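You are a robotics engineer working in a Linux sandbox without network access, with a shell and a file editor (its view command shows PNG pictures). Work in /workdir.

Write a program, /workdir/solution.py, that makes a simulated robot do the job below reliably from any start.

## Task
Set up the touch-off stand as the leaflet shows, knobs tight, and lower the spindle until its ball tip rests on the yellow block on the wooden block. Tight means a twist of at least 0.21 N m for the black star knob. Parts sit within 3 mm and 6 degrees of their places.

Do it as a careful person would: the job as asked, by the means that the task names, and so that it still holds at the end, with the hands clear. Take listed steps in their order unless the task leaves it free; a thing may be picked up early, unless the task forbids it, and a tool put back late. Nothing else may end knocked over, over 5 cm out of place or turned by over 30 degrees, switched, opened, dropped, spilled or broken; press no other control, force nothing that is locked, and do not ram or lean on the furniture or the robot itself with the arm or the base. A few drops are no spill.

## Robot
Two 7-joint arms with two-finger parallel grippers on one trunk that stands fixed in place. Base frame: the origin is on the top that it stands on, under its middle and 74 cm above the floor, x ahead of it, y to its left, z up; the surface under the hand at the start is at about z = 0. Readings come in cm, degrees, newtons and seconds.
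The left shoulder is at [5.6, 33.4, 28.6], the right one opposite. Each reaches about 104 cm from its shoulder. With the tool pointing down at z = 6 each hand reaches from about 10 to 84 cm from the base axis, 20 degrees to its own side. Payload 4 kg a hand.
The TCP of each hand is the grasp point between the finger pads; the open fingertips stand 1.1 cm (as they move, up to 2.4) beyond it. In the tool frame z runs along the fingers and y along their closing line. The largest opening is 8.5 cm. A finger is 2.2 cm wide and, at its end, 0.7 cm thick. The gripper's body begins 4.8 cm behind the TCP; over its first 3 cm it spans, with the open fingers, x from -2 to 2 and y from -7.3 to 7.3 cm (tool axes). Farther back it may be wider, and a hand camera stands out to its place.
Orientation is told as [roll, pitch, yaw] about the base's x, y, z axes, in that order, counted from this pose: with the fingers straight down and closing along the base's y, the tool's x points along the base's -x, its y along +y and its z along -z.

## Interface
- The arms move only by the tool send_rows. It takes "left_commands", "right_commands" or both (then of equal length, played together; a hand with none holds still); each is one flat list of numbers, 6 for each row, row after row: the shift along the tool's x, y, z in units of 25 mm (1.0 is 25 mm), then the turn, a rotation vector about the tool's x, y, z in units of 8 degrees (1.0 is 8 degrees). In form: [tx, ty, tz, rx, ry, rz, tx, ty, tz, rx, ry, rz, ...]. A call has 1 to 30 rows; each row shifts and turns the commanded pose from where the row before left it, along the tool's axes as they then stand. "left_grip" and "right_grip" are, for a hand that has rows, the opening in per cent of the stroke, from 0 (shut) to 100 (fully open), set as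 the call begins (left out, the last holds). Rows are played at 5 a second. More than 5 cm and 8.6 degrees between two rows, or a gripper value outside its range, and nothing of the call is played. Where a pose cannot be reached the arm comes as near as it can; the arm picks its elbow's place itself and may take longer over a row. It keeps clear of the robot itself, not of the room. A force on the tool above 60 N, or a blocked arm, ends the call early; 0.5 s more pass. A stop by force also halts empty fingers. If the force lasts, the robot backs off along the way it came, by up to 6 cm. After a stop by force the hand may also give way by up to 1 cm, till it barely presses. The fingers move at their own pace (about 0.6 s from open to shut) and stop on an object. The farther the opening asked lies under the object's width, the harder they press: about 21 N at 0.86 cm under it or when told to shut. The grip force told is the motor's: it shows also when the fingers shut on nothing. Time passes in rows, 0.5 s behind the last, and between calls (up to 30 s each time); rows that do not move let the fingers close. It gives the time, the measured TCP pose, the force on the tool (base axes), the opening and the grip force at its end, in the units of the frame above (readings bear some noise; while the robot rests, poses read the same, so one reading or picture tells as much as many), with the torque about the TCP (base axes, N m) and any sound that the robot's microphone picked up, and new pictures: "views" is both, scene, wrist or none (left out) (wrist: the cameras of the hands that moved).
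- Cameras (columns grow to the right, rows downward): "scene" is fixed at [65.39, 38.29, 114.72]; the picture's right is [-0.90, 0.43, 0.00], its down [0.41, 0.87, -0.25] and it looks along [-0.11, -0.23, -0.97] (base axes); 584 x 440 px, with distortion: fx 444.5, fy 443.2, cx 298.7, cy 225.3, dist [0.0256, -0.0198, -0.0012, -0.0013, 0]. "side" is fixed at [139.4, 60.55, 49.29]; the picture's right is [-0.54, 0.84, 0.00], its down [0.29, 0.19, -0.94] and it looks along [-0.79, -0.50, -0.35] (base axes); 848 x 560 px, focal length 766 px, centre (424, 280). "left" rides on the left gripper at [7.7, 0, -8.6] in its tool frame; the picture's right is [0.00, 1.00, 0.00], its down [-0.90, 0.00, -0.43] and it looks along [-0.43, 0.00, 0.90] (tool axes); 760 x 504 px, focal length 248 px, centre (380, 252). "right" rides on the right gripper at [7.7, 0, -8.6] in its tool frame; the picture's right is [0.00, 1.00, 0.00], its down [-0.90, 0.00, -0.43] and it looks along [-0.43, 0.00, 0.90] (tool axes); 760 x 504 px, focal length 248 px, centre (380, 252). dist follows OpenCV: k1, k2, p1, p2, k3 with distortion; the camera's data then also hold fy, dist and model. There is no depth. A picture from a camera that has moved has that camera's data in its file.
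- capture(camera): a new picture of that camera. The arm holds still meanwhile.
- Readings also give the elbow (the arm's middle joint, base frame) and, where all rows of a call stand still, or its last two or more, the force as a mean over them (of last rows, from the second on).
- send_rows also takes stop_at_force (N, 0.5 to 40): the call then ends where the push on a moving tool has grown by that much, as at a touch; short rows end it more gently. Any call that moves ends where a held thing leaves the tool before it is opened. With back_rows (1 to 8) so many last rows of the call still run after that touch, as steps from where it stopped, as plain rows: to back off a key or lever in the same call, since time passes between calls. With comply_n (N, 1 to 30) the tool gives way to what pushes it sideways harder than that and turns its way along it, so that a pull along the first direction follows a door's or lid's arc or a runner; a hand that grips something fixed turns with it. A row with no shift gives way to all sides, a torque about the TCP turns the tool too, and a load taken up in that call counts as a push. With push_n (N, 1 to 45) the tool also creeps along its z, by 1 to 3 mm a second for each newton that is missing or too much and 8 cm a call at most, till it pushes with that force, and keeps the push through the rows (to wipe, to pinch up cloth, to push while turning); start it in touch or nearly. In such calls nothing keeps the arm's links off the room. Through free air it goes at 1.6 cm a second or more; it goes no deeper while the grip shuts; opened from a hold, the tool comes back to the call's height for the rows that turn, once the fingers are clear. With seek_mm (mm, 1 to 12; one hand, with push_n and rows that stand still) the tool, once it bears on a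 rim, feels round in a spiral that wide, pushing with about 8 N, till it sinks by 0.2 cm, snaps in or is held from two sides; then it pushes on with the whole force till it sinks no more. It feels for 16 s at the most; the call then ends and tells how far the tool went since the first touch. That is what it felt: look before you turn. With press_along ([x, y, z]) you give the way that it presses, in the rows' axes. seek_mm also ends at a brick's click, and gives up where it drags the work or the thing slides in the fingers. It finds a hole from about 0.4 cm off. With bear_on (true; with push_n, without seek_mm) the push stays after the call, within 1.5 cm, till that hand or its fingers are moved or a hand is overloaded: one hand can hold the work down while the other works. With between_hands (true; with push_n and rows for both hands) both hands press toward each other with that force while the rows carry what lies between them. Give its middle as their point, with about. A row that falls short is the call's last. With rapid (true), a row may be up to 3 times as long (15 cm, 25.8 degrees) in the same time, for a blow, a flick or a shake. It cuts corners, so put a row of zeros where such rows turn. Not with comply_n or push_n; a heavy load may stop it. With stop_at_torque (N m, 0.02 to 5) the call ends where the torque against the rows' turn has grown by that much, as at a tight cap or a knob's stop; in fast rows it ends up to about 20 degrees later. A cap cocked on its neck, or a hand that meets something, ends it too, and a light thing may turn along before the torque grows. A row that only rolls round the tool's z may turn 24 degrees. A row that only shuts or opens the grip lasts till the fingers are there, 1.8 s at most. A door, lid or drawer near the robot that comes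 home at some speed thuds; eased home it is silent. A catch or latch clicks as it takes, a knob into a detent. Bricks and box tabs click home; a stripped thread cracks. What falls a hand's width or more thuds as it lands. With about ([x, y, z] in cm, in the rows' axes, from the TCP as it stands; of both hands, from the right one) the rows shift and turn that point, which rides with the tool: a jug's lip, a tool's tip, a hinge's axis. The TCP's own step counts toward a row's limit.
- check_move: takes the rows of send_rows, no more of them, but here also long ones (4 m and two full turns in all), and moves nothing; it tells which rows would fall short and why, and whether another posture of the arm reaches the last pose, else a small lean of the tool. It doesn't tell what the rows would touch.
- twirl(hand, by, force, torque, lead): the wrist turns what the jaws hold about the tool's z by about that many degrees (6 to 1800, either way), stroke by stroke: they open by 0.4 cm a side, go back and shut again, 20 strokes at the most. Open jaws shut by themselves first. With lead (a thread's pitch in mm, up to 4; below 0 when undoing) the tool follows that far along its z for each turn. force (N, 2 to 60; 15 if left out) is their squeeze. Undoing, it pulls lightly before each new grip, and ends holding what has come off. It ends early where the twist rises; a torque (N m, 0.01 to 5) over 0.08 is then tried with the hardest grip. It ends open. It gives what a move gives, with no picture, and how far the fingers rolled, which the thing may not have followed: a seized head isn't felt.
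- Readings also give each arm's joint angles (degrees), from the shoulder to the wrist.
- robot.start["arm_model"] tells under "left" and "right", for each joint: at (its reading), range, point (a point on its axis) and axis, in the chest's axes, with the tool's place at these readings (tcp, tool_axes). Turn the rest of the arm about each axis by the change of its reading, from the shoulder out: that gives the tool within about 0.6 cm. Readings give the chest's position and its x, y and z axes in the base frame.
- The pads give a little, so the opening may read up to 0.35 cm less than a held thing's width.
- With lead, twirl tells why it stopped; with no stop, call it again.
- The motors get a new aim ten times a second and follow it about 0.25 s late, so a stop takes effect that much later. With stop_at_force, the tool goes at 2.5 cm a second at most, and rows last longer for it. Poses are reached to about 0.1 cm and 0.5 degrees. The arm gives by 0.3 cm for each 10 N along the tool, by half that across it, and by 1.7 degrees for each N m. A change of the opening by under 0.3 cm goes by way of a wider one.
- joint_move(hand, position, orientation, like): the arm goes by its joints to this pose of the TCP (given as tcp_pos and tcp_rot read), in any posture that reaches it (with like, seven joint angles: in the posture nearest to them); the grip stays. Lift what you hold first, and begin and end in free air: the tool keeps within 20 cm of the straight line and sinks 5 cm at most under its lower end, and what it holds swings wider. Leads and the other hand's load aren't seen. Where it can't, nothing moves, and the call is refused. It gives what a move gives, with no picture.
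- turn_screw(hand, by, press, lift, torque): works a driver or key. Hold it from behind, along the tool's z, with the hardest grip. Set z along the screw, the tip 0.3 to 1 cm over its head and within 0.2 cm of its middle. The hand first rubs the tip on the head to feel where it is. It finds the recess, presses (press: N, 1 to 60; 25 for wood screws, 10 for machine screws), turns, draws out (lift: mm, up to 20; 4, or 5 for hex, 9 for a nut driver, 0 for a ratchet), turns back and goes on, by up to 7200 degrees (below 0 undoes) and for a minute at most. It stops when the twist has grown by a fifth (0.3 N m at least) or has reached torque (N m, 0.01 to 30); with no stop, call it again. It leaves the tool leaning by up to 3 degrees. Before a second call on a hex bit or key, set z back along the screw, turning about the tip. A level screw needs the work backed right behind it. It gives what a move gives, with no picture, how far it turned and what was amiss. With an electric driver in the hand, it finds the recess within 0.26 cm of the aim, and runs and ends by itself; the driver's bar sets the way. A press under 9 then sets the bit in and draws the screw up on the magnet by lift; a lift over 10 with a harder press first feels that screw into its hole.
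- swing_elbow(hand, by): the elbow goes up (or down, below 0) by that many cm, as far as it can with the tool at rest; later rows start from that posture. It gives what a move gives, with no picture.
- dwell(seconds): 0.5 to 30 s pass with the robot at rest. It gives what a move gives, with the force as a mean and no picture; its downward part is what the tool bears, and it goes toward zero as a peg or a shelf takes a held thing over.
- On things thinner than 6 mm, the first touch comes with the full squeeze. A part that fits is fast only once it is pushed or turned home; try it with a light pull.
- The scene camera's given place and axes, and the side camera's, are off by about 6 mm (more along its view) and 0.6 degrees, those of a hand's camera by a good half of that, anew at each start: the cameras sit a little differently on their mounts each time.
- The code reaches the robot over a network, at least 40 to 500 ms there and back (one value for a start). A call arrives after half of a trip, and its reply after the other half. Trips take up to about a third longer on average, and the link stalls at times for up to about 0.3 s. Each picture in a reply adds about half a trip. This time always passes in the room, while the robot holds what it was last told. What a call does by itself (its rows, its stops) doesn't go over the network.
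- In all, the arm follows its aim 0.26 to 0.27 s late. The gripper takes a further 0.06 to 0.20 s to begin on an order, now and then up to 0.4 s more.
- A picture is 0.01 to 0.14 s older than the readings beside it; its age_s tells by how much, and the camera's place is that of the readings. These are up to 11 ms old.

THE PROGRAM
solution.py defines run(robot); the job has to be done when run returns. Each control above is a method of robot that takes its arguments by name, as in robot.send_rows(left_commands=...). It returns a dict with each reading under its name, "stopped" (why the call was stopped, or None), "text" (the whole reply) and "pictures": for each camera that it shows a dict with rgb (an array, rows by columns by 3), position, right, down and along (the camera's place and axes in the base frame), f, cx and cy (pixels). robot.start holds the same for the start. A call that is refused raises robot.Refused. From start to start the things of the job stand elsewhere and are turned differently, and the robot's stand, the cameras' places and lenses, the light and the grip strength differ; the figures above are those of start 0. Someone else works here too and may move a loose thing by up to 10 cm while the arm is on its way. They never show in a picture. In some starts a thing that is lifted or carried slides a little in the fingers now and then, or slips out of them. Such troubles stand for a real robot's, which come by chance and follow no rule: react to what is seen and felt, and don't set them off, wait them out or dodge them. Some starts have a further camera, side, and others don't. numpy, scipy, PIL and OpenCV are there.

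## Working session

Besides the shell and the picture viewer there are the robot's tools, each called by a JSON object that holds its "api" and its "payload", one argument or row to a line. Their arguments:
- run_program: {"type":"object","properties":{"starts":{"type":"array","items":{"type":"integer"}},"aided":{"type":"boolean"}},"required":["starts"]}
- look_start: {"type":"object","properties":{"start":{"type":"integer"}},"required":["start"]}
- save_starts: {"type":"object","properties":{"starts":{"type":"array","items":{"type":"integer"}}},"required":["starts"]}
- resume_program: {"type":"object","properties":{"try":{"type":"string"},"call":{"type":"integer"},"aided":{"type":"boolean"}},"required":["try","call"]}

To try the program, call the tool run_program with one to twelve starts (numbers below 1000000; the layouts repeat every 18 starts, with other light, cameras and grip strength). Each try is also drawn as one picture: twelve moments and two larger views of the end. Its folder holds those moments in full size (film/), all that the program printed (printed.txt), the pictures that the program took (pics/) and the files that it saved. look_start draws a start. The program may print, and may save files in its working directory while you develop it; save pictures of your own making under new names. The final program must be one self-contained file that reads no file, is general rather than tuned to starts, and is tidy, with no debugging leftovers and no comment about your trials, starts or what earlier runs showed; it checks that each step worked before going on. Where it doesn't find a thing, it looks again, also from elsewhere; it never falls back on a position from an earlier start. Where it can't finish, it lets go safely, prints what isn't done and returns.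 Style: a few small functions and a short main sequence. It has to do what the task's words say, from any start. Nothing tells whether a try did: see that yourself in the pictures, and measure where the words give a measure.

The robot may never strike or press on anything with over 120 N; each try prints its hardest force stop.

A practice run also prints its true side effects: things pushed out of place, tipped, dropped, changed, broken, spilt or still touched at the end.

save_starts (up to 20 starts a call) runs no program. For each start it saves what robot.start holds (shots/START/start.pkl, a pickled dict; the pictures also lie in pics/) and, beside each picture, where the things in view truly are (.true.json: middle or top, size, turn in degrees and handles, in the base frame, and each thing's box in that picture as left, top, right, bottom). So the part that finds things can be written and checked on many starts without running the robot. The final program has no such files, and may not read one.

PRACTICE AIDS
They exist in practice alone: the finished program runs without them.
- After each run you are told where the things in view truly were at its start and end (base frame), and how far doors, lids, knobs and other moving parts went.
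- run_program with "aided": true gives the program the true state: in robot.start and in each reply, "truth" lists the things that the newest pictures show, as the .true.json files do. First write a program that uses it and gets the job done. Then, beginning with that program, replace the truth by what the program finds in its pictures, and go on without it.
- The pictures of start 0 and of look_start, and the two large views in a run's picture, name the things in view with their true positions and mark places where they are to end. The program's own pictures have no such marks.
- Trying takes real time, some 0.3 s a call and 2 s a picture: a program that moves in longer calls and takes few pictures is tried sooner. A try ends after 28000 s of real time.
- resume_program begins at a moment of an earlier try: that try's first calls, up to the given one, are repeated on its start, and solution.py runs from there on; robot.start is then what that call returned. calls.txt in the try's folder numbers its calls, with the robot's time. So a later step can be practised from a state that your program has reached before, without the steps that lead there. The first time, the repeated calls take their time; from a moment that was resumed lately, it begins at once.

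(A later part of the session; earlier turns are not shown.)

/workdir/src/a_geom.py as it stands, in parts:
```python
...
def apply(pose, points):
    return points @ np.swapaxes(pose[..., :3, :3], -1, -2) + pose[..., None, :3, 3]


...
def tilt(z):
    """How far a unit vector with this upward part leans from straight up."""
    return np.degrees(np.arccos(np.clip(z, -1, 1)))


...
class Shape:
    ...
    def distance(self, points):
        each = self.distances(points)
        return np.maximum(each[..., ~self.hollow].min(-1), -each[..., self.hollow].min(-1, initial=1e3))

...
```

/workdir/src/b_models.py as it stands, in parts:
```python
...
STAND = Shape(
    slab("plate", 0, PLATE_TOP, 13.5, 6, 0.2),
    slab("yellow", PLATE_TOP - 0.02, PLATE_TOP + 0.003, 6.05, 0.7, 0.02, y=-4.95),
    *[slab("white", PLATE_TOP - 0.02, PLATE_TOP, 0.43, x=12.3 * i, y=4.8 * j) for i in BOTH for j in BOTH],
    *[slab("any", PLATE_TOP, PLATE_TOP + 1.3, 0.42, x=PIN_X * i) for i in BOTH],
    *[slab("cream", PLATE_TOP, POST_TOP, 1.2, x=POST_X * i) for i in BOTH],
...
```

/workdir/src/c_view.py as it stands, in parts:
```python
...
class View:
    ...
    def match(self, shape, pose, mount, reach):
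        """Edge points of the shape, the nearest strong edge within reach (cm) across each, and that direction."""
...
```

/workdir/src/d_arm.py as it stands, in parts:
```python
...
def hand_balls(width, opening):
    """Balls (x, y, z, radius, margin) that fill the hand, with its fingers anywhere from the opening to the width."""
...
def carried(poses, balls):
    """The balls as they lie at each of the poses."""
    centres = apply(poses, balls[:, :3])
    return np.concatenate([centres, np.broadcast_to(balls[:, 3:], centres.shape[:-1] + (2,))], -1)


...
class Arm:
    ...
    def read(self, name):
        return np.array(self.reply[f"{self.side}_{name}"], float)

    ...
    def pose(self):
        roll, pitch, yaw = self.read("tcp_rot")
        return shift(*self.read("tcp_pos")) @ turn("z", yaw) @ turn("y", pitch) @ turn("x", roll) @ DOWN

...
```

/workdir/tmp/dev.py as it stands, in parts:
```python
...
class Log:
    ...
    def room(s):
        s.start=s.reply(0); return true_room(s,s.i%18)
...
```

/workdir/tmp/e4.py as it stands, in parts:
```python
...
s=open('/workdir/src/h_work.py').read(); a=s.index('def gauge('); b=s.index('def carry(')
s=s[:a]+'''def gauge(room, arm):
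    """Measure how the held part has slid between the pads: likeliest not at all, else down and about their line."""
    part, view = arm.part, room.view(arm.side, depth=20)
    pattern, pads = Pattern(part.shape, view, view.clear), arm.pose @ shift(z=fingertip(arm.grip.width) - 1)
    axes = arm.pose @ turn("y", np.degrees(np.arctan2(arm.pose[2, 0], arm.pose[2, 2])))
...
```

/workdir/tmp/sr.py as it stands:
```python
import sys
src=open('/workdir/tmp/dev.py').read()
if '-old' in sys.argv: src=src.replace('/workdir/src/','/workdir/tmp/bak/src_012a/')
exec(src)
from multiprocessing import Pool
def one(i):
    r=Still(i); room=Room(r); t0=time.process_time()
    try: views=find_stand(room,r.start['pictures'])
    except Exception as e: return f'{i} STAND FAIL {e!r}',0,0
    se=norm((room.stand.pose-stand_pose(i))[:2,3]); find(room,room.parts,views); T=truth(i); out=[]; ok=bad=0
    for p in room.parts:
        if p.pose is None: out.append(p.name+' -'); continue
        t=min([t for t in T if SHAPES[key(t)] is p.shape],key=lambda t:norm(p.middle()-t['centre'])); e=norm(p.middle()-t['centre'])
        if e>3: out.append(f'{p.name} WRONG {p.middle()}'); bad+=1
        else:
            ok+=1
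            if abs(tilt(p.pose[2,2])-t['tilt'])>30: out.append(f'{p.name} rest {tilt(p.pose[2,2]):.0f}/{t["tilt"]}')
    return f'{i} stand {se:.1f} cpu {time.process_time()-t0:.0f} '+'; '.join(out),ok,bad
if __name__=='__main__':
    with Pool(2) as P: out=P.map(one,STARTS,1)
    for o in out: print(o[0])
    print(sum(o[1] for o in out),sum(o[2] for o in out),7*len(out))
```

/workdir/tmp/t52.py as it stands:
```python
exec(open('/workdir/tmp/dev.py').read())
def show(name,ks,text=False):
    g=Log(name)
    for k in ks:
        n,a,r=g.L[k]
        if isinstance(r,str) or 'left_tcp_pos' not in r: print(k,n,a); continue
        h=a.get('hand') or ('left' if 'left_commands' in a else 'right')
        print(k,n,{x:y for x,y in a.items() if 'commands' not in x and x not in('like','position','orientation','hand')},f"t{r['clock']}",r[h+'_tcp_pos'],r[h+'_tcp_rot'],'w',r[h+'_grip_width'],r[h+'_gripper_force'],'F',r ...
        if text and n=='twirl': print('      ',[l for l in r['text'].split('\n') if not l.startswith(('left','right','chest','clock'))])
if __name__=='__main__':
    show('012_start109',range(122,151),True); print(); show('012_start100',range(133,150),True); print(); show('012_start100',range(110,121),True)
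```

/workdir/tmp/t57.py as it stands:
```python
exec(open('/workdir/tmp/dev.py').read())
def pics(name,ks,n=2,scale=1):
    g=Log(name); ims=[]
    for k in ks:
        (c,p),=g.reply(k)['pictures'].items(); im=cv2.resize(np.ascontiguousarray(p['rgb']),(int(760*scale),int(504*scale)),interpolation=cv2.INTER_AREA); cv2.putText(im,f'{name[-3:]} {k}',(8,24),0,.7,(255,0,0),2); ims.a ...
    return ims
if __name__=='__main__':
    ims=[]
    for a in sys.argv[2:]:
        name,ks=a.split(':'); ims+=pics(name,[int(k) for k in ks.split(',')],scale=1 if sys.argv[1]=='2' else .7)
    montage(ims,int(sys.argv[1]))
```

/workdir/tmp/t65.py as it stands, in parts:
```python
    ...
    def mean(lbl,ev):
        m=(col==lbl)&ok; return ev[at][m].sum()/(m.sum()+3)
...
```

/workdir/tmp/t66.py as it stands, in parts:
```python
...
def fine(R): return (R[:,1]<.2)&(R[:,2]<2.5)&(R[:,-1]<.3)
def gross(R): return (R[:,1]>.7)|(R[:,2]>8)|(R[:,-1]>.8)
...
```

```bash
cd /workdir; export OMP_NUM_THREADS=1 OPENBLAS_NUM_THREADS=1; cat > tmp/t67.py <<'P'
exec(open('/workdir/tmp/t66.py').read().split("if __name__")[0])
def rule(kinds,doubts,wide,red=0):
    out=[]
    for slid in (0,1):
        E=[]
        for n,k,rep,a,d,R in C:
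            if (rep>0)!=slid: continue
            R=R[np.isin(R[:,0],kinds)]; m=(R[:,5]+(1-red)*R[:,6]+red*R[:,8])/2; s=m-np.array(doubts)[R[:,0].astype(int)]; s[0]=max(.12,m[0])
            if m[0]>=wide: s[R[:,0]>2]=-9
            E.append(R[s.argmax()])
        E=np.array(E); out.append(f'fine {fine(E).mean():.2f} gross {gross(E).mean():.2f}')
    print(kinds,doubts,wide,red,*out,sep=' | ')
print(np.sort([(R[0,5]+R[0,6])/2 for n,k,rep,a,d,R in C if rep==0])); print(np.sort([(R[0,5]+R[0,6])/2 for n,k,rep,a,d,R in C if rep]))
for kinds in ((0,1,2,4),(0,1,2,3)):
  for wide in (.38,.5,.6):
    for dd in (.14,.18):
      for red in (0,1): rule(kinds,(0,.06,.14,dd,dd),wide,red)
P
python3 tmp/t67.py; python3 tmp/sr.py | tail -42
```

```text
[0.33 0.34 0.35 0.36 0.38 0.38 0.41 0.42 0.42 0.43 0.43 0.44 0.45 0.45 0.45 0.46 0.46 0.46 0.46 0.46 0.47 0.48 0.48 0.49 0.49 0.5  0.51 0.51 0.51 0.52 0.54 0.54 0.55
 0.55 0.56 0.56 0.57 0.57 0.57 0.59 0.6  0.6  0.61 0.61 0.63 0.63 0.63 0.64 0.74]
[0.09 0.1  0.11 0.11 0.12 0.13 0.13 0.15 0.16 0.17 0.17 0.17 0.19 0.2  0.2  0.2  0.21 0.21 0.21 0.21 0.21 0.22 0.22 0.23 0.23 0.23 0.24 0.24 0.24 0.24 0.24 0.24 0.25
 0.25 0.25 0.25 0.25 0.25 0.26 0.26 0.26 0.27 0.27 0.27 0.27 0.27 0.27 0.27 0.28 0.29 0.29 0.29 0.3  0.3  0.3  0.3  0.3  0.3  0.3  0.31 0.31 0.31 0.31 0.32 0.32 0.32
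 0.33 0.33 0.33 0.33 0.33 0.34 0.34 0.34 0.35 0.35 0.35 0.35 0.36 0.36 0.36 0.36 0.36 0.37 0.37 0.37 0.37 0.37 0.37 0.38 0.38 0.39 0.39 0.4  0.42 0.43 0.44 0.48]
(0, 1, 2, 4) | (0, 0.06, 0.14, 0.14, 0.14) | 0.38 | 0 | fine 0.96 gross 0.00 | fine 0.51 gross 0.27
(0, 1, 2, 4) | (0, 0.06, 0.14, 0.14, 0.14) | 0.38 | 1 | fine 0.96 gross 0.00 | fine 0.39 gross 0.34
(0, 1, 2, 4) | (0, 0.06, 0.14, 0.18, 0.18) | 0.38 | 0 | fine 0.96 gross 0.00 | fine 0.45 gross 0.33
(0, 1, 2, 4) | (0, 0.06, 0.14, 0.18, 0.18) | 0.38 | 1 | fine 0.96 gross 0.00 | fine 0.39 gross 0.35
(0, 1, 2, 4) | (0, 0.06, 0.14, 0.14, 0.14) | 0.5 | 0 | fine 0.96 gross 0.00 | fine 0.56 gross 0.21
(0, 1, 2, 4) | (0, 0.06, 0.14, 0.14, 0.14) | 0.5 | 1 | fine 0.96 gross 0.00 | fine 0.49 gross 0.20
(0, 1, 2, 4) | (0, 0.06, 0.14, 0.18, 0.18) | 0.5 | 0 | fine 0.96 gross 0.00 | fine 0.49 gross 0.29
(0, 1, 2, 4) | (0, 0.06, 0.14, 0.18, 0.18) | 0.5 | 1 | fine 0.96 gross 0.00 | fine 0.49 gross 0.21
(0, 1, 2, 4) | (0, 0.06, 0.14, 0.14, 0.14) | 0.6 | 0 | fine 0.96 gross 0.00 | fine 0.56 gross 0.21
(0, 1, 2, 4) | (0, 0.06, 0.14, 0.14, 0.14) | 0.6 | 1 | fine 0.96 gross 0.00 | fine 0.52 gross 0.17
(0, 1, 2, 4) | (0, 0.06, 0.14, 0.18, 0.18) | 0.6 | 0 | fine 0.96 gross 0.00 | fine 0.49 gross 0.29
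(0, 1, 2, 4) | (0, 0.06, 0.14, 0.18, 0.18) | 0.6 | 1 | fine 0.96 gross 0.00 | fine 0.50 gross 0.20
(0, 1, 2, 3) | (0, 0.06, 0.14, 0.14, 0.14) | 0.38 | 0 | fine 0.94 gross 0.02 | fine 0.58 gross 0.14
(0, 1, 2, 3) | (0, 0.06, 0.14, 0.14, 0.14) | 0.38 | 1 | fine 0.96 gross 0.00 | fine 0.52 gross 0.26
(0, 1, 2, 3) | (0, 0.06, 0.14, 0.18, 0.18) | 0.38 | 0 | fine 0.96 gross 0.00 | fine 0.56 gross 0.16
(0, 1, 2, 3) | (0, 0.06, 0.14, 0.18, 0.18) | 0.38 | 1 | fine 0.96 gross 0.00 | fine 0.52 gross 0.26
(0, 1, 2, 3) | (0, 0.06, 0.14, 0.14, 0.14) | 0.5 | 0 | fine 0.94 gross 0.02 | fine 0.60 gross 0.11
(0, 1, 2, 3) | (0, 0.06, 0.14, 0.14, 0.14) | 0.5 | 1 | fine 0.96 gross 0.00 | fine 0.63 gross 0.09
(0, 1, 2, 3) | (0, 0.06, 0.14, 0.18, 0.18) | 0.5 | 0 | fine 0.96 gross 0.00 | fine 0.58 gross 0.13
(0, 1, 2, 3) | (0, 0.06, 0.14, 0.18, 0.18) | 0.5 | 1 | fine 0.96 gross 0.00 | fine 0.62 gross 0.10
(0, 1, 2, 3) | (0, 0.06, 0.14, 0.14, 0.14) | 0.6 | 0 | fine 0.94 gross 0.02 | fine 0.60 gross 0.11
(0, 1, 2, 3) | (0, 0.06, 0.14, 0.14, 0.14) | 0.6 | 1 | fine 0.96 gross 0.00 | fine 0.65 gross 0.06
(0, 1, 2, 3) | (0, 0.06, 0.14, 0.18, 0.18) | 0.6 | 0 | fine 0.96 gross 0.00 | fine 0.58 gross 0.13
(0, 1, 2, 3) | (0, 0.06, 0.14, 0.18, 0.18) | 0.6 | 1 | fine 0.96 gross 0.00 | fine 0.64 gross 0.07
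0 stand 0.2 cpu 9 
1 stand 0.2 cpu 14 
2 stand 0.2 cpu 13 
3 stand 0.3 cpu 11 
4 stand 0.3 cpu 8 
5 stand 0.4 cpu 12 
6 stand 0.5 cpu 11 
7 stand 1.2 cpu 14 
8 stand 0.9 cpu 17 second knob -
9 stand 0.1 cpu 11 second knob WRONG [ 33.11 -25.8    1.15]
10 stand 0.6 cpu 11 second knob -
11 stand 0.2 cpu 11 bushing -
12 stand 0.6 cpu 13 
13 stand 0.3 cpu 16 second knob WRONG [ 35.28 -16.4    1.15]
14 stand 0.8 cpu 12 
15 stand 0.6 cpu 14 
16 stand 0.5 cpu 12 
17 stand 0.3 cpu 10 
18 stand 0.3 cpu 16 
19 stand 0.6 cpu 8 
20 stand 1.0 cpu 17 
21 stand 0.6 cpu 9 
22 stand 0.5 cpu 10 
23 stand 0.6 cpu 11 
24 stand 0.1 cpu 10 
25 stand 0.9 cpu 9 
26 stand 0.7 cpu 17 first knob -
27 stand 1.3 cpu 14 
28 stand 0.1 cpu 13 second knob -
29 stand 0.8 cpu 10 
30 stand 0.1 cpu 11 
31 stand 0.8 cpu 15 
32 stand 0.4 cpu 12 
33 stand 0.4 cpu 11 
34 stand 0.4 cpu 12 
35 stand 0.2 cpu 10 
44 stand 0.5 cpu 16 second knob -
62 stand 0.3 cpu 15 second knob -
257 2 266
```

```bash
cd /workdir; export OMP_NUM_THREADS=1 OPENBLAS_NUM_THREADS=1; grep -n -B6 -A3 "slid \[3.91" runs/017_start117/printed.txt | cut -c1-180; python3 tmp/t57.py 2 017_start117:67,72
```

```text
27-  [58 t132/173] recognise yellow block merit 0.94 shown 1.00 moved [0.01 0.02 0.  ] tilt 0
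28-  [58 t132/173] study yellow block [23.32 41.05  1.2 ] 
29-  [65 t146/185] picked yellow block left tilt 23 width 3.94 off [-0.1   0.   -0.08  0.   -0.2   0.  ]
30-  [67 t151/191] gauge 0.85 0.87 0.86 0.87 0.87 slid [-0.  0. -0.] ry 0.0 
31-      stop 71 send_rows stopped in row 6 (left hand): the force on the tool changed by as much [25.41, 4.24, 8.35] [0.4, 0.4, 0.8] [0.04, 0.01, 0.01] []
32-  [71 t161/201] lowered True off [-0.13  0.12  0.26  0.09  0.1  -0.01] tool tilt 23
33:  [72 t161/204] gauge 0.47 0.11 0.35 0.12 0.39 slid [3.91 0.   0.18] ry 40.2 
34-  [75 t169/212] seated? yellow block True 0.85 [ 0.05 -0.06  0.05 -0.1   1.39  0.23] 
35-  [75 t169/212] == installed yellow block True cpu 27
36-  [80 t179/219] recognise bridge merit 0.94 shown 1.00 moved [-0.05  0.01  0.  ] tilt 0
```

View /workdir/tmp/a.png

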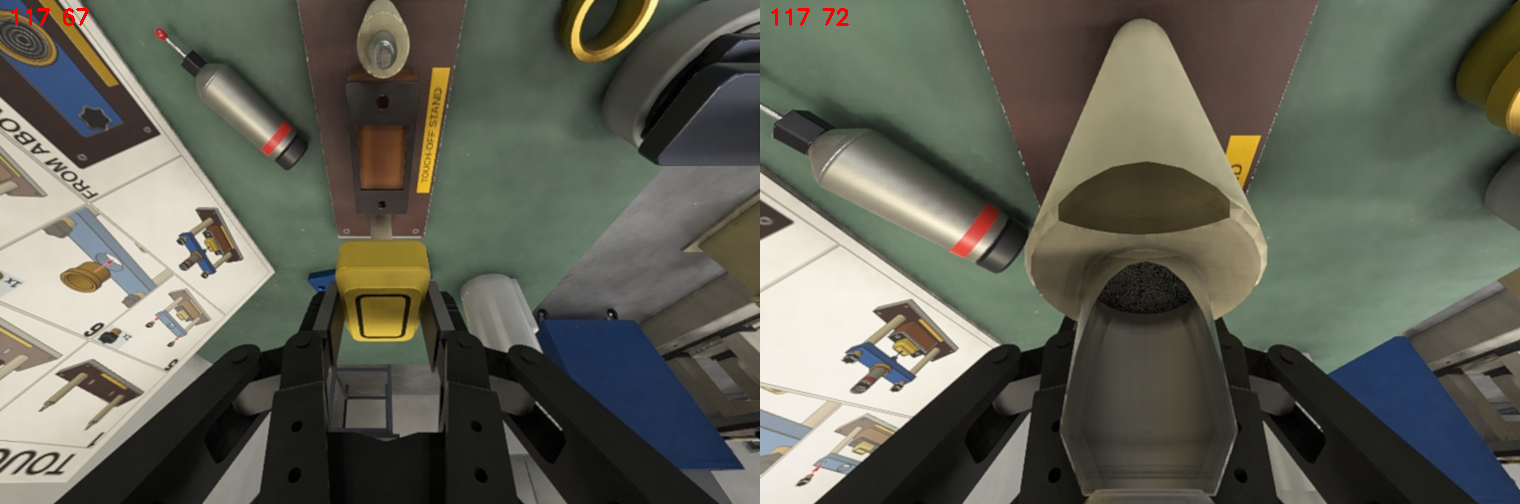

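```bash
cd /workdir; export OMP_NUM_THREADS=1 OPENBLAS_NUM_THREADS=1; cat > tmp/t68.py <<'P'
exec(open('/workdir/tmp/dev.py').read())
import re
def nums(s): return np.array([float(x) for x in re.findall(r'-?\d+\.?\d*',s)])
for i in range(100,124):
    g=Log(('012' if i<112 else '017')+f'_start{i}'); room=g.room(); cur=None
    for l in open(g.dir+'/printed.txt'):
        m=re.match(r'\s*\[(\d+) t\S+ (.*)',l)
        if not m: continue
        k,s=int(m[1]),m[2]
        if s.startswith('picked'): cur=s.split()[1]; arm=room.arms['right' in s]
        if s.startswith('lowered') and cur in('wooden','yellow'):
            arm.reply=g.L[k][2]
            if norm((arm.pose-room.stand.pose)[:2,3])>6: continue
            B=carried(arm.pose,hand_balls(arm.opening,arm.opening)); gap=STAND.distance(apply(inv(room.stand.pose),B[:,:3]))-B[:,3]
            cam=apply(inv(room.stand.pose),(arm.pose@arm.mount)[None,:3,3])[0]
            print(i,cur,'h %.2f'%nums(s)[2],'tilt %.0f'%tilt(-arm.pose[2,2]),'gap %.2f ball %d'%(gap.min(),gap.argmin()),'cam',cam,arm.read('contact_force'),arm.read('moment'))
P
python3 tmp/t68.py
```

```text
100 wooden h 1.03 tilt 7 gap 1.53 ball 69 cam [-6.42  0.14 16.18] [-0.1  0.3 -2.3] [0.02 0.04 0.  ]
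100 yellow h 0.48 tilt 8 gap 1.71 ball 14 cam [-0.04  6.32 17.91] [-0.7 -0.1  0.8] [-0.02  0.   -0.01]
101 wooden h 0.01 tilt 8 gap 0.64 ball 69 cam [ 6.64  0.08 15.33] [-1.   0.2 -1.7] [ 0.    0.02 -0.03]
101 yellow h 0.10 tilt 15 gap 1.29 ball 67 cam [ 5.26  0.11 18.8 ] [0.7 0.9 1.6] [0.02 0.   0.  ]
102 wooden h 0.02 tilt 8 gap 0.67 ball 69 cam [-6.38  0.02 15.11] [0.4 0.4 0.5] [ 0.11 -0.04 -0.05]
102 yellow h 0.04 tilt 8 gap 2.06 ball 67 cam [-6.25  0.05 17.46] [ 0.6 -0.1  0.3] [0.03 0.01 0.01]
103 wooden h 0.04 tilt 7 gap 0.62 ball 69 cam [-6.34  0.19 15.09] [-0.3 -0.5  0.3] [-0.02 -0.02  0.07]
103 yellow h 0.09 tilt 22 gap 1.00 ball 69 cam [11.11  0.19 13.24] [-0.3  0.8  0.7] [0.09 0.08 0.  ]
104 wooden h 0.13 tilt 8 gap 1.23 ball 69 cam [-6.19  0.1  15.69] [-0.4  0.2 -2. ] [-0.02 -0.01  0.03]
104 yellow h -0.01 tilt 0 gap 1.31 ball 69 cam [-7.62  0.08 16.48] [0.8 0.4 0.4] [ 0.    0.   -0.01]
105 wooden h 0.04 tilt 8 gap 0.67 ball 69 cam [-6.4   0.13 15.04] [-0.6  0.9  1. ] [-0.13  0.07  0.01]
105 yellow h -0.03 tilt 0 gap 1.32 ball 69 cam [-7.78 -0.02 16.55] [ 0.6 -0.1  0.6] [0.   0.03 0.04]
106 wooden h -0.02 tilt 7 gap 0.60 ball 69 cam [ 6.34  0.15 15.  ] [-0.3 -1.   0.8] [ 0.01 -0.07  0.01]
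106 yellow h 0.18 tilt 0 gap 1.24 ball 69 cam [ 7.86  0.03 16.38] [-0.3  0.3  0.1] [-0.03  0.   -0.01]
107 wooden h 0.02 tilt 8 gap 0.70 ball 69 cam [-6.35 -0.03 15.02] [-2.1  0.3  1.4] [ 0.07 -0.03 -0.03]
107 yellow h 0.76 tilt 1 gap 2.23 ball 69 cam [-7.44  0.16 17.32] [ 0.3  0.5 -0.3] [-0.03 -0.01  0.07]
108 wooden h -0.06 tilt 7 gap 0.78 ball 69 cam [-6.22  0.06 15.09] [-0.6 -0.8 -1.5] [-0.02  0.01 -0.01]
108 yellow h 0.38 tilt 1 gap 1.93 ball 69 cam [-7.33 -0.01 16.99] [-1.1  1.  -0.1] [-0.04 -0.01 -0.02]
109 wooden h -0.00 tilt 7 gap 0.65 ball 69 cam [-6.4   0.1  15.03] [0.1 0.3 1. ] [0.02 0.04 0.05]
109 yellow h 0.03 tilt 15 gap 1.69 ball 14 cam [-0.02 -5.55 18.26] [-0.4  0.1 -0.4] [ 0.    0.01 -0.01]
110 wooden h 0.00 tilt 8 gap 0.77 ball 69 cam [ 6.25  0.1  15.16] [ 1.  -0.1 -1.8] [ 0.01 -0.06 -0.01]
110 yellow h 0.08 tilt 0 gap 1.33 ball 69 cam [ 7.53  0.15 16.46] [-0.4  1.1 -0.6] [ 0.01 -0.02  0.02]
111 wooden h -0.01 tilt 8 gap 0.74 ball 69 cam [ 6.23  0.15 15.18] [-0.7 -0.7  0.2] [ 0.05 -0.02 -0.04]
111 yellow h 0.05 tilt 0 gap 1.35 ball 69 cam [ 7.59  0.1  16.55] [0.4 0.1 0.4] [ 0.05 -0.02 -0.01]
112 wooden h 0.03 tilt 11 gap 1.19 ball 67 cam [ 5.51  0.14 17.54] [-0.5 -0.3  0.7] [-0.11  0.01 -0.05]
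112 yellow h 0.09 tilt 0 gap 1.32 ball 69 cam [ 7.69  0.14 16.51] [ 0.1 -0.1  1.3] [ 0.03 -0.04 -0.01]
113 wooden h -0.01 tilt 8 gap 0.59 ball 69 cam [ 6.42 -0.09 15.04] [-1.2  0.8 -0.3] [-0.04 -0.06 -0.09]
113 yellow h 0.03 tilt 0 gap 1.41 ball 69 cam [ 7.78  0.03 16.56] [0.  1.3 0.9] [ 0.04  0.02 -0.02]
114 wooden h -0.04 tilt 8 gap 1.06 ball 69 cam [ 5.9   0.12 15.21] [-0.7 -1.9 -0.8] [-0.06  0.04 -0.06]
114 yellow h 0.22 tilt 2 gap 1.14 ball 69 cam [ 7.98  0.14 16.36] [-0.2  1.   0.7] [-0.01 -0.04 -0.03]
115 wooden h 0.01 tilt 7 gap 0.72 ball 69 cam [-6.35  0.15 15.13] [-0.6  0.8  0.3] [ 0.02 -0.11  0.03]
115 yellow h 0.00 tilt 0 gap 1.28 ball 69 cam [-7.58  0.09 16.4 ] [0.1 0.6 1.2] [0.   0.02 0.02]
116 wooden h 0.01 tilt 8 gap 0.70 ball 69 cam [ 6.19  0.02 15.05] [-0.4 -0.4 -0.5] [0.04 0.01 0.03]
116 yellow h 0.03 tilt 0 gap 1.34 ball 69 cam [ 7.88  0.05 16.48] [-0.1  0.   0.5] [ 0.02  0.   -0.02]
117 wooden h 0.02 tilt 3 gap 0.63 ball 67 cam [ 5.4   0.01 14.91] [ 0.2 -0.5  0.5] [0.04 0.04 0.03]
117 yellow h 0.26 tilt 23 gap 1.05 ball 69 cam [11.15 -0.02 13.41] [0.4 0.4 0.8] [0.04 0.01 0.01]
118 wooden h 0.01 tilt 7 gap 0.64 ball 69 cam [-6.31  0.05 15.06] [-0.4 -0.1  0.9] [0.11 0.13 0.03]
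118 yellow h 0.02 tilt 8 gap 1.68 ball 15 cam [-0.07  6.4  17.51] [-0.3  0.1  0.2] [0.01 0.02 0.01]
119 wooden h 1.50 tilt 10 gap 1.89 ball 67 cam [ 6.55  0.05 16.97] [ 0.  -0.3 -1.4] [ 0.02 -0.01 -0.02]
119 yellow h 0.29 tilt 17 gap 0.78 ball 67 cam [ 4.99  0.05 18.55] [ 0.6 -0.4  0.7] [ 0.   -0.03  0.02]
119 yellow h 0.30 tilt 17 gap 0.64 ball 67 cam [ 4.84  0.12 18.57] [-1.  -0.2  1.2] [0.03 0.   0.  ]
119 yellow h 0.47 tilt 17 gap 0.97 ball 67 cam [ 5.12  0.11 18.74] [ 0.1 -0.3  1.3] [-0.04  0.    0.  ]
119 yellow h 0.18 tilt 8 gap 2.33 ball 67 cam [ 6.69  0.13 17.54] [0.  0.3 1.3] [0.04 0.   0.03]
120 wooden h 0.01 tilt 8 gap 0.76 ball 69 cam [-6.21  0.03 15.05] [-0.3 -0.2 -0.4] [ 0.02 -0.08 -0.01]
120 yellow h 0.12 tilt 8 gap 2.00 ball 67 cam [-6.19 -0.1  17.46] [0.1 0.2 0.7] [ 0.02  0.06 -0.01]
121 wooden h 0.00 tilt 7 gap 0.47 ball 69 cam [-6.59  0.1  15.02] [-0.2 -0.9  0.3] [0.1  0.01 0.02]
121 yellow h 0.07 tilt 23 gap 0.94 ball 70 cam [11.24 -0.03 13.07] [0.2 0.7 1.7] [ 0.04 -0.01 -0.02]
122 wooden h 0.01 tilt 8 gap 0.75 ball 69 cam [-6.13  0.04 15.05] [ 0.4 -0.4  0.2] [0.1  0.07 0.01]
122 yellow h 0.07 tilt 1 gap 1.55 ball 69 cam [-7.23 -0.03 16.67] [ 0.5 -0.1  0.3] [-0.04 -0.01  0.05]
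123 wooden h -0.01 tilt 7 gap 0.83 ball 69 cam [-6.2  -0.08 15.18] [ 0.5 -0.6  1. ] [ 0.12 -0.04 -0.05]
123 yellow h 0.01 tilt 0 gap 1.31 ball 69 cam [-7.65  0.07 16.52] [-1.  -0.1  0.8] [ 0.   -0.03  0.04]
```

```bash
cd /workdir; export OMP_NUM_THREADS=1 OPENBLAS_NUM_THREADS=1; awk '/installed wooden/{f=1} /installed yellow/{print; exit} f' runs/017_start119/printed.txt | cut -c1-190; python3 - <<'P'
exec(open('/workdir/tmp/t52.py').read().split("if __name__")[0])
g=Log('017_start119')
ks=[k for k,l in enumerate(g.L) if 'seek_mm' in l[1]]
show('017_start119',ks)
for i in range(100,124):
    g=Log(('012' if i<112 else '017')+f'_start{i}')
    for k,l in enumerate(g.L):
        if 'seek_mm' in l[1]: print(i,k,l[2]['stopped'],[x for x in l[2]['text'].split('\n') if not x.startswith(('left','right','chest','clock'))])
P
```

```text
  [43 t122/161] == installed wooden block True cpu 19
  [46 t140/174] recognise yellow block merit 0.91 shown 1.00 moved [0.09 0.06 0.  ] tilt 0
  [46 t140/174] study yellow block [6.61 9.61 1.2 ] 
  [53 t157/185] picked yellow block right tilt 15 width 3.93 off [ 0.07  0.   -0.06 -0.   -0.1  -0.  ]
  [56 t174/203] gauge 0.61 0.79 0.79 0.79 0.79 slid [ 0.02  0.   -0.08] ry -1.7 
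      stop 60 send_rows stopped in row 6 (right hand): the force on the tool changed by as muc [25.46, -14.63, 7.99] [0.6, -0.4, 0.7] [0.0, -0.03, 0.02] []
  [60 t186/213] lowered True off [-0.02 -0.07  0.29 -0.1  -0.02 -0.18] tool tilt 17
  [61 t186/215] gauge 0.61 0.74 0.58 0.74 0.57 slid [ 0.  0. -0.] ry 0.2 
      stop 62 send_rows stopped in row 3 (right hand): it sank and bears again, or is held fro [25.68, -14.68, 8.0] [-0.3, 0.3, 1.5] [0.0, 0.02, -0.06] []
the yellow block did not come home
  [65 t202/235] gauge 0.66 0.78 0.79 0.78 0.79 slid [ 0. -0. -0.] ry -0.2 
      stop 69 send_rows stopped in row 6 (right hand): the force on the tool changed by as muc [25.52, -14.53, 7.99] [-1.0, -0.2, 1.2] [0.03, 0.0, 0.0] []
  [69 t214/245] lowered True off [ 0.04 -0.01  0.3  -0.1  -0.29  0.02] tool tilt 17
  [70 t214/247] gauge 0.62 0.75 0.58 0.75 0.74 slid [-0.  0.  0.] ry 0.2 
      stop 71 send_rows stopped in row 3 (right hand): it sank and bears again, or is held fro [25.33, -14.57, 8.0] [2.1, -0.1, 0.8] [-0.03, 0.0, 0.01] []
the yellow block did not come home
  [74 t230/263] gauge 0.66 0.78 0.79 0.79 0.79 slid [-0. -0.  0.] ry -0.1 
      stop 78 send_rows stopped in row 4 (right hand): the force on the tool changed by as muc [25.54, -14.81, 8.16] [0.1, -0.3, 1.3] [-0.04, 0.0, 0.0] []
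  [78 t242/271] lowered True off [ 0.04  0.01  0.47 -0.   -0.31 -0.16] tool tilt 17
  [79 t242/273] gauge 0.62 0.75 0.59 0.75 0.75 slid [ 0. -0. -0.] ry 0.2 
      stop 80 send_rows stopped in row 3 (right hand): it sank and bears again, or is held fro [25.66, -14.58, 7.98] [-0.4, 0.1, 1.0] [0.01, 0.03, 0.01] []
the yellow block did not come home
  [83 t264/293] gauge 0.67 0.83 0.83 0.83 0.82 slid [ 0.    0.   -0.02] ry 1.1 
      stop 87 send_rows stopped in row 7 (right hand): the force on the tool changed by as muc [42.23, -58.76, 2.8] [0.8, 0.7, 1.0] [0.06, -0.03, 0.04] []
  [87 t274/300] lowered True off [ 0.01 -0.08  0.12  0.19 -0.1   0.25] tool tilt 15
  [89 t280/303] laid down
  [92 t283/308] recognise yellow block merit 0.97 shown 1.00 moved [-0.08  0.01  0.  ] tilt 0
  [92 t283/308] study yellow block [ 41.87 -58.92   1.31] 
  [99 t302/319] picked yellow block right tilt 8 width 3.96 off [-0.05 -0.    0.07 -0.   -0.    0.  ]
  [101 t306/326] gauge 0.65 0.81 0.80 0.81 0.80 slid [-0.    0.    0.02] ry -0.3 
      stop 105 send_rows stopped in row 6 (right hand): the force on the tool changed by as muc [25.5, -14.77, 7.87] [0.0, 0.3, 1.3] [0.04, 0.0, 0.03] []
  [105 t318/335] lowered True off [-0.01 -0.03  0.18 -0.1   0.03  0.23] tool tilt 8
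  [108 t326/342] seated? yellow block True 0.79 [-0.06 -0.04  0.07  0.21  0.73  0.42] 
  [108 t326/342] == installed yellow block True cpu 23
40 send_rows {'push_n': 8, 'seek_mm': 4, 'press_along': [-0.16676874671610215, -0.0, 0.985996037070505]} t112.3 [25.47, -14.82, 5.55] [-0.1, 8.7, 90.4] w 5.42 33.9 F [0.5, -0.2, -1.5] M [-0.02, -0.07, -0.05] stopped in row 3 (right hand): it sank and bears again, or i
62 send_rows {'push_n': 8, 'seek_mm': 4, 'press_along': [-0.28568836740497344, -0.0016725875728946914, 0.958321114856754]} t194.2 [25.68, -14.68, 8.0] [0.8, 16.4, 90.4] w 3.93 33.7 F [-0.3, 0.3, 1.5] M [0.0, 0.02, -0.06] stopped in row 3 (right hand): it sank and bears again, or i
71 send_rows {'push_n': 8, 'seek_mm': 4, 'press_along': [-0.29070219359825233, -0.001669953889132568, 0.9568121267475513]} t222.2 [25.33, -14.57, 8.0] [-0.6, 16.7, 89.8] w 3.93 33.5 F [2.1, -0.1, 0.8] M [-0.03, 0.0, 0.01] stopped in row 3 (right hand): it sank and bears again, or i
80 send_rows {'push_n': 8, 'seek_mm': 4, 'press_along': [-0.29070219359825233, -0.0, 0.9568135840576074]} t252.9 [25.66, -14.58, 7.98] [0.4, 16.1, 90.1] w 3.93 33.4 F [-0.4, 0.1, 1.0] M [0.01, 0.03, 0.01] stopped in row 3 (right hand): it sank and bears again, or i
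100 41 None ['the left tool went since the first touch: [0.0, 0.13, -0.06]']
100 62 stopped in row 3 (left hand): it sank and bears again, or is held from two sides; the commanded pose is now the measured one ['the left tool went since the first touch: [-0.2, 0.07, -0.46]', 'stopped in row 3 (left hand): it sank and bears again, or is held from two sides; the commanded pose is now the measured one']
100 96 None ['the left tool went since the first touch: [-0.04, 0.07, -0.12]']
107 61 None ['the left tool went since the first touch: [0.09, 0.28, 0.0]']
107 97 None ['the left tool went since the first touch: [0.24, 0.0, -0.09]']
117 96 stopped in row 3 (right hand): it sank and bears again, or is held from two sides; the commanded pose is now the measured one ['the right tool went since the first touch: [-0.05, -0.05, -1.25]', 'stopped in row 3 (right hand): it sank and bears again, or is held from two sides; the commanded pose is now the measured one']
119 40 stopped in row 3 (right hand): it sank and bears again, or is held from two sides; the commanded pose is now the measured one ['the right tool went since the first touch: [-0.06, 0.16, -1.48]', 'stopped in row 3 (right hand): it sank and bears again, or is held from two sides; the commanded pose is now the measured one']
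119 62 stopped in row 3 (right hand): it sank and bears again, or is held from two sides; the commanded pose is now the measured one ['the right tool went since the first touch: [0.2, -0.03, 0.04]', 'stopped in row 3 (right hand): it sank and bears again, or is held from two sides; the commanded pose is now the measured one']
119 71 stopped in row 3 (right hand): it sank and bears again, or is held from two sides; the commanded pose is now the measured one ['the right tool went since the first touch: [-0.19, -0.05, 0.03]', 'stopped in row 3 (right hand): it sank and bears again, or is held from two sides; the commanded pose is now the measured one']
119 80 stopped in row 3 (right hand): it sank and bears again, or is held from two sides; the commanded pose is now the measured one ['the right tool went since the first touch: [0.1, 0.22, -0.17]', 'stopped in row 3 (right hand): it sank and bears again, or is held from two sides; the commanded pose is now the measured one']
```

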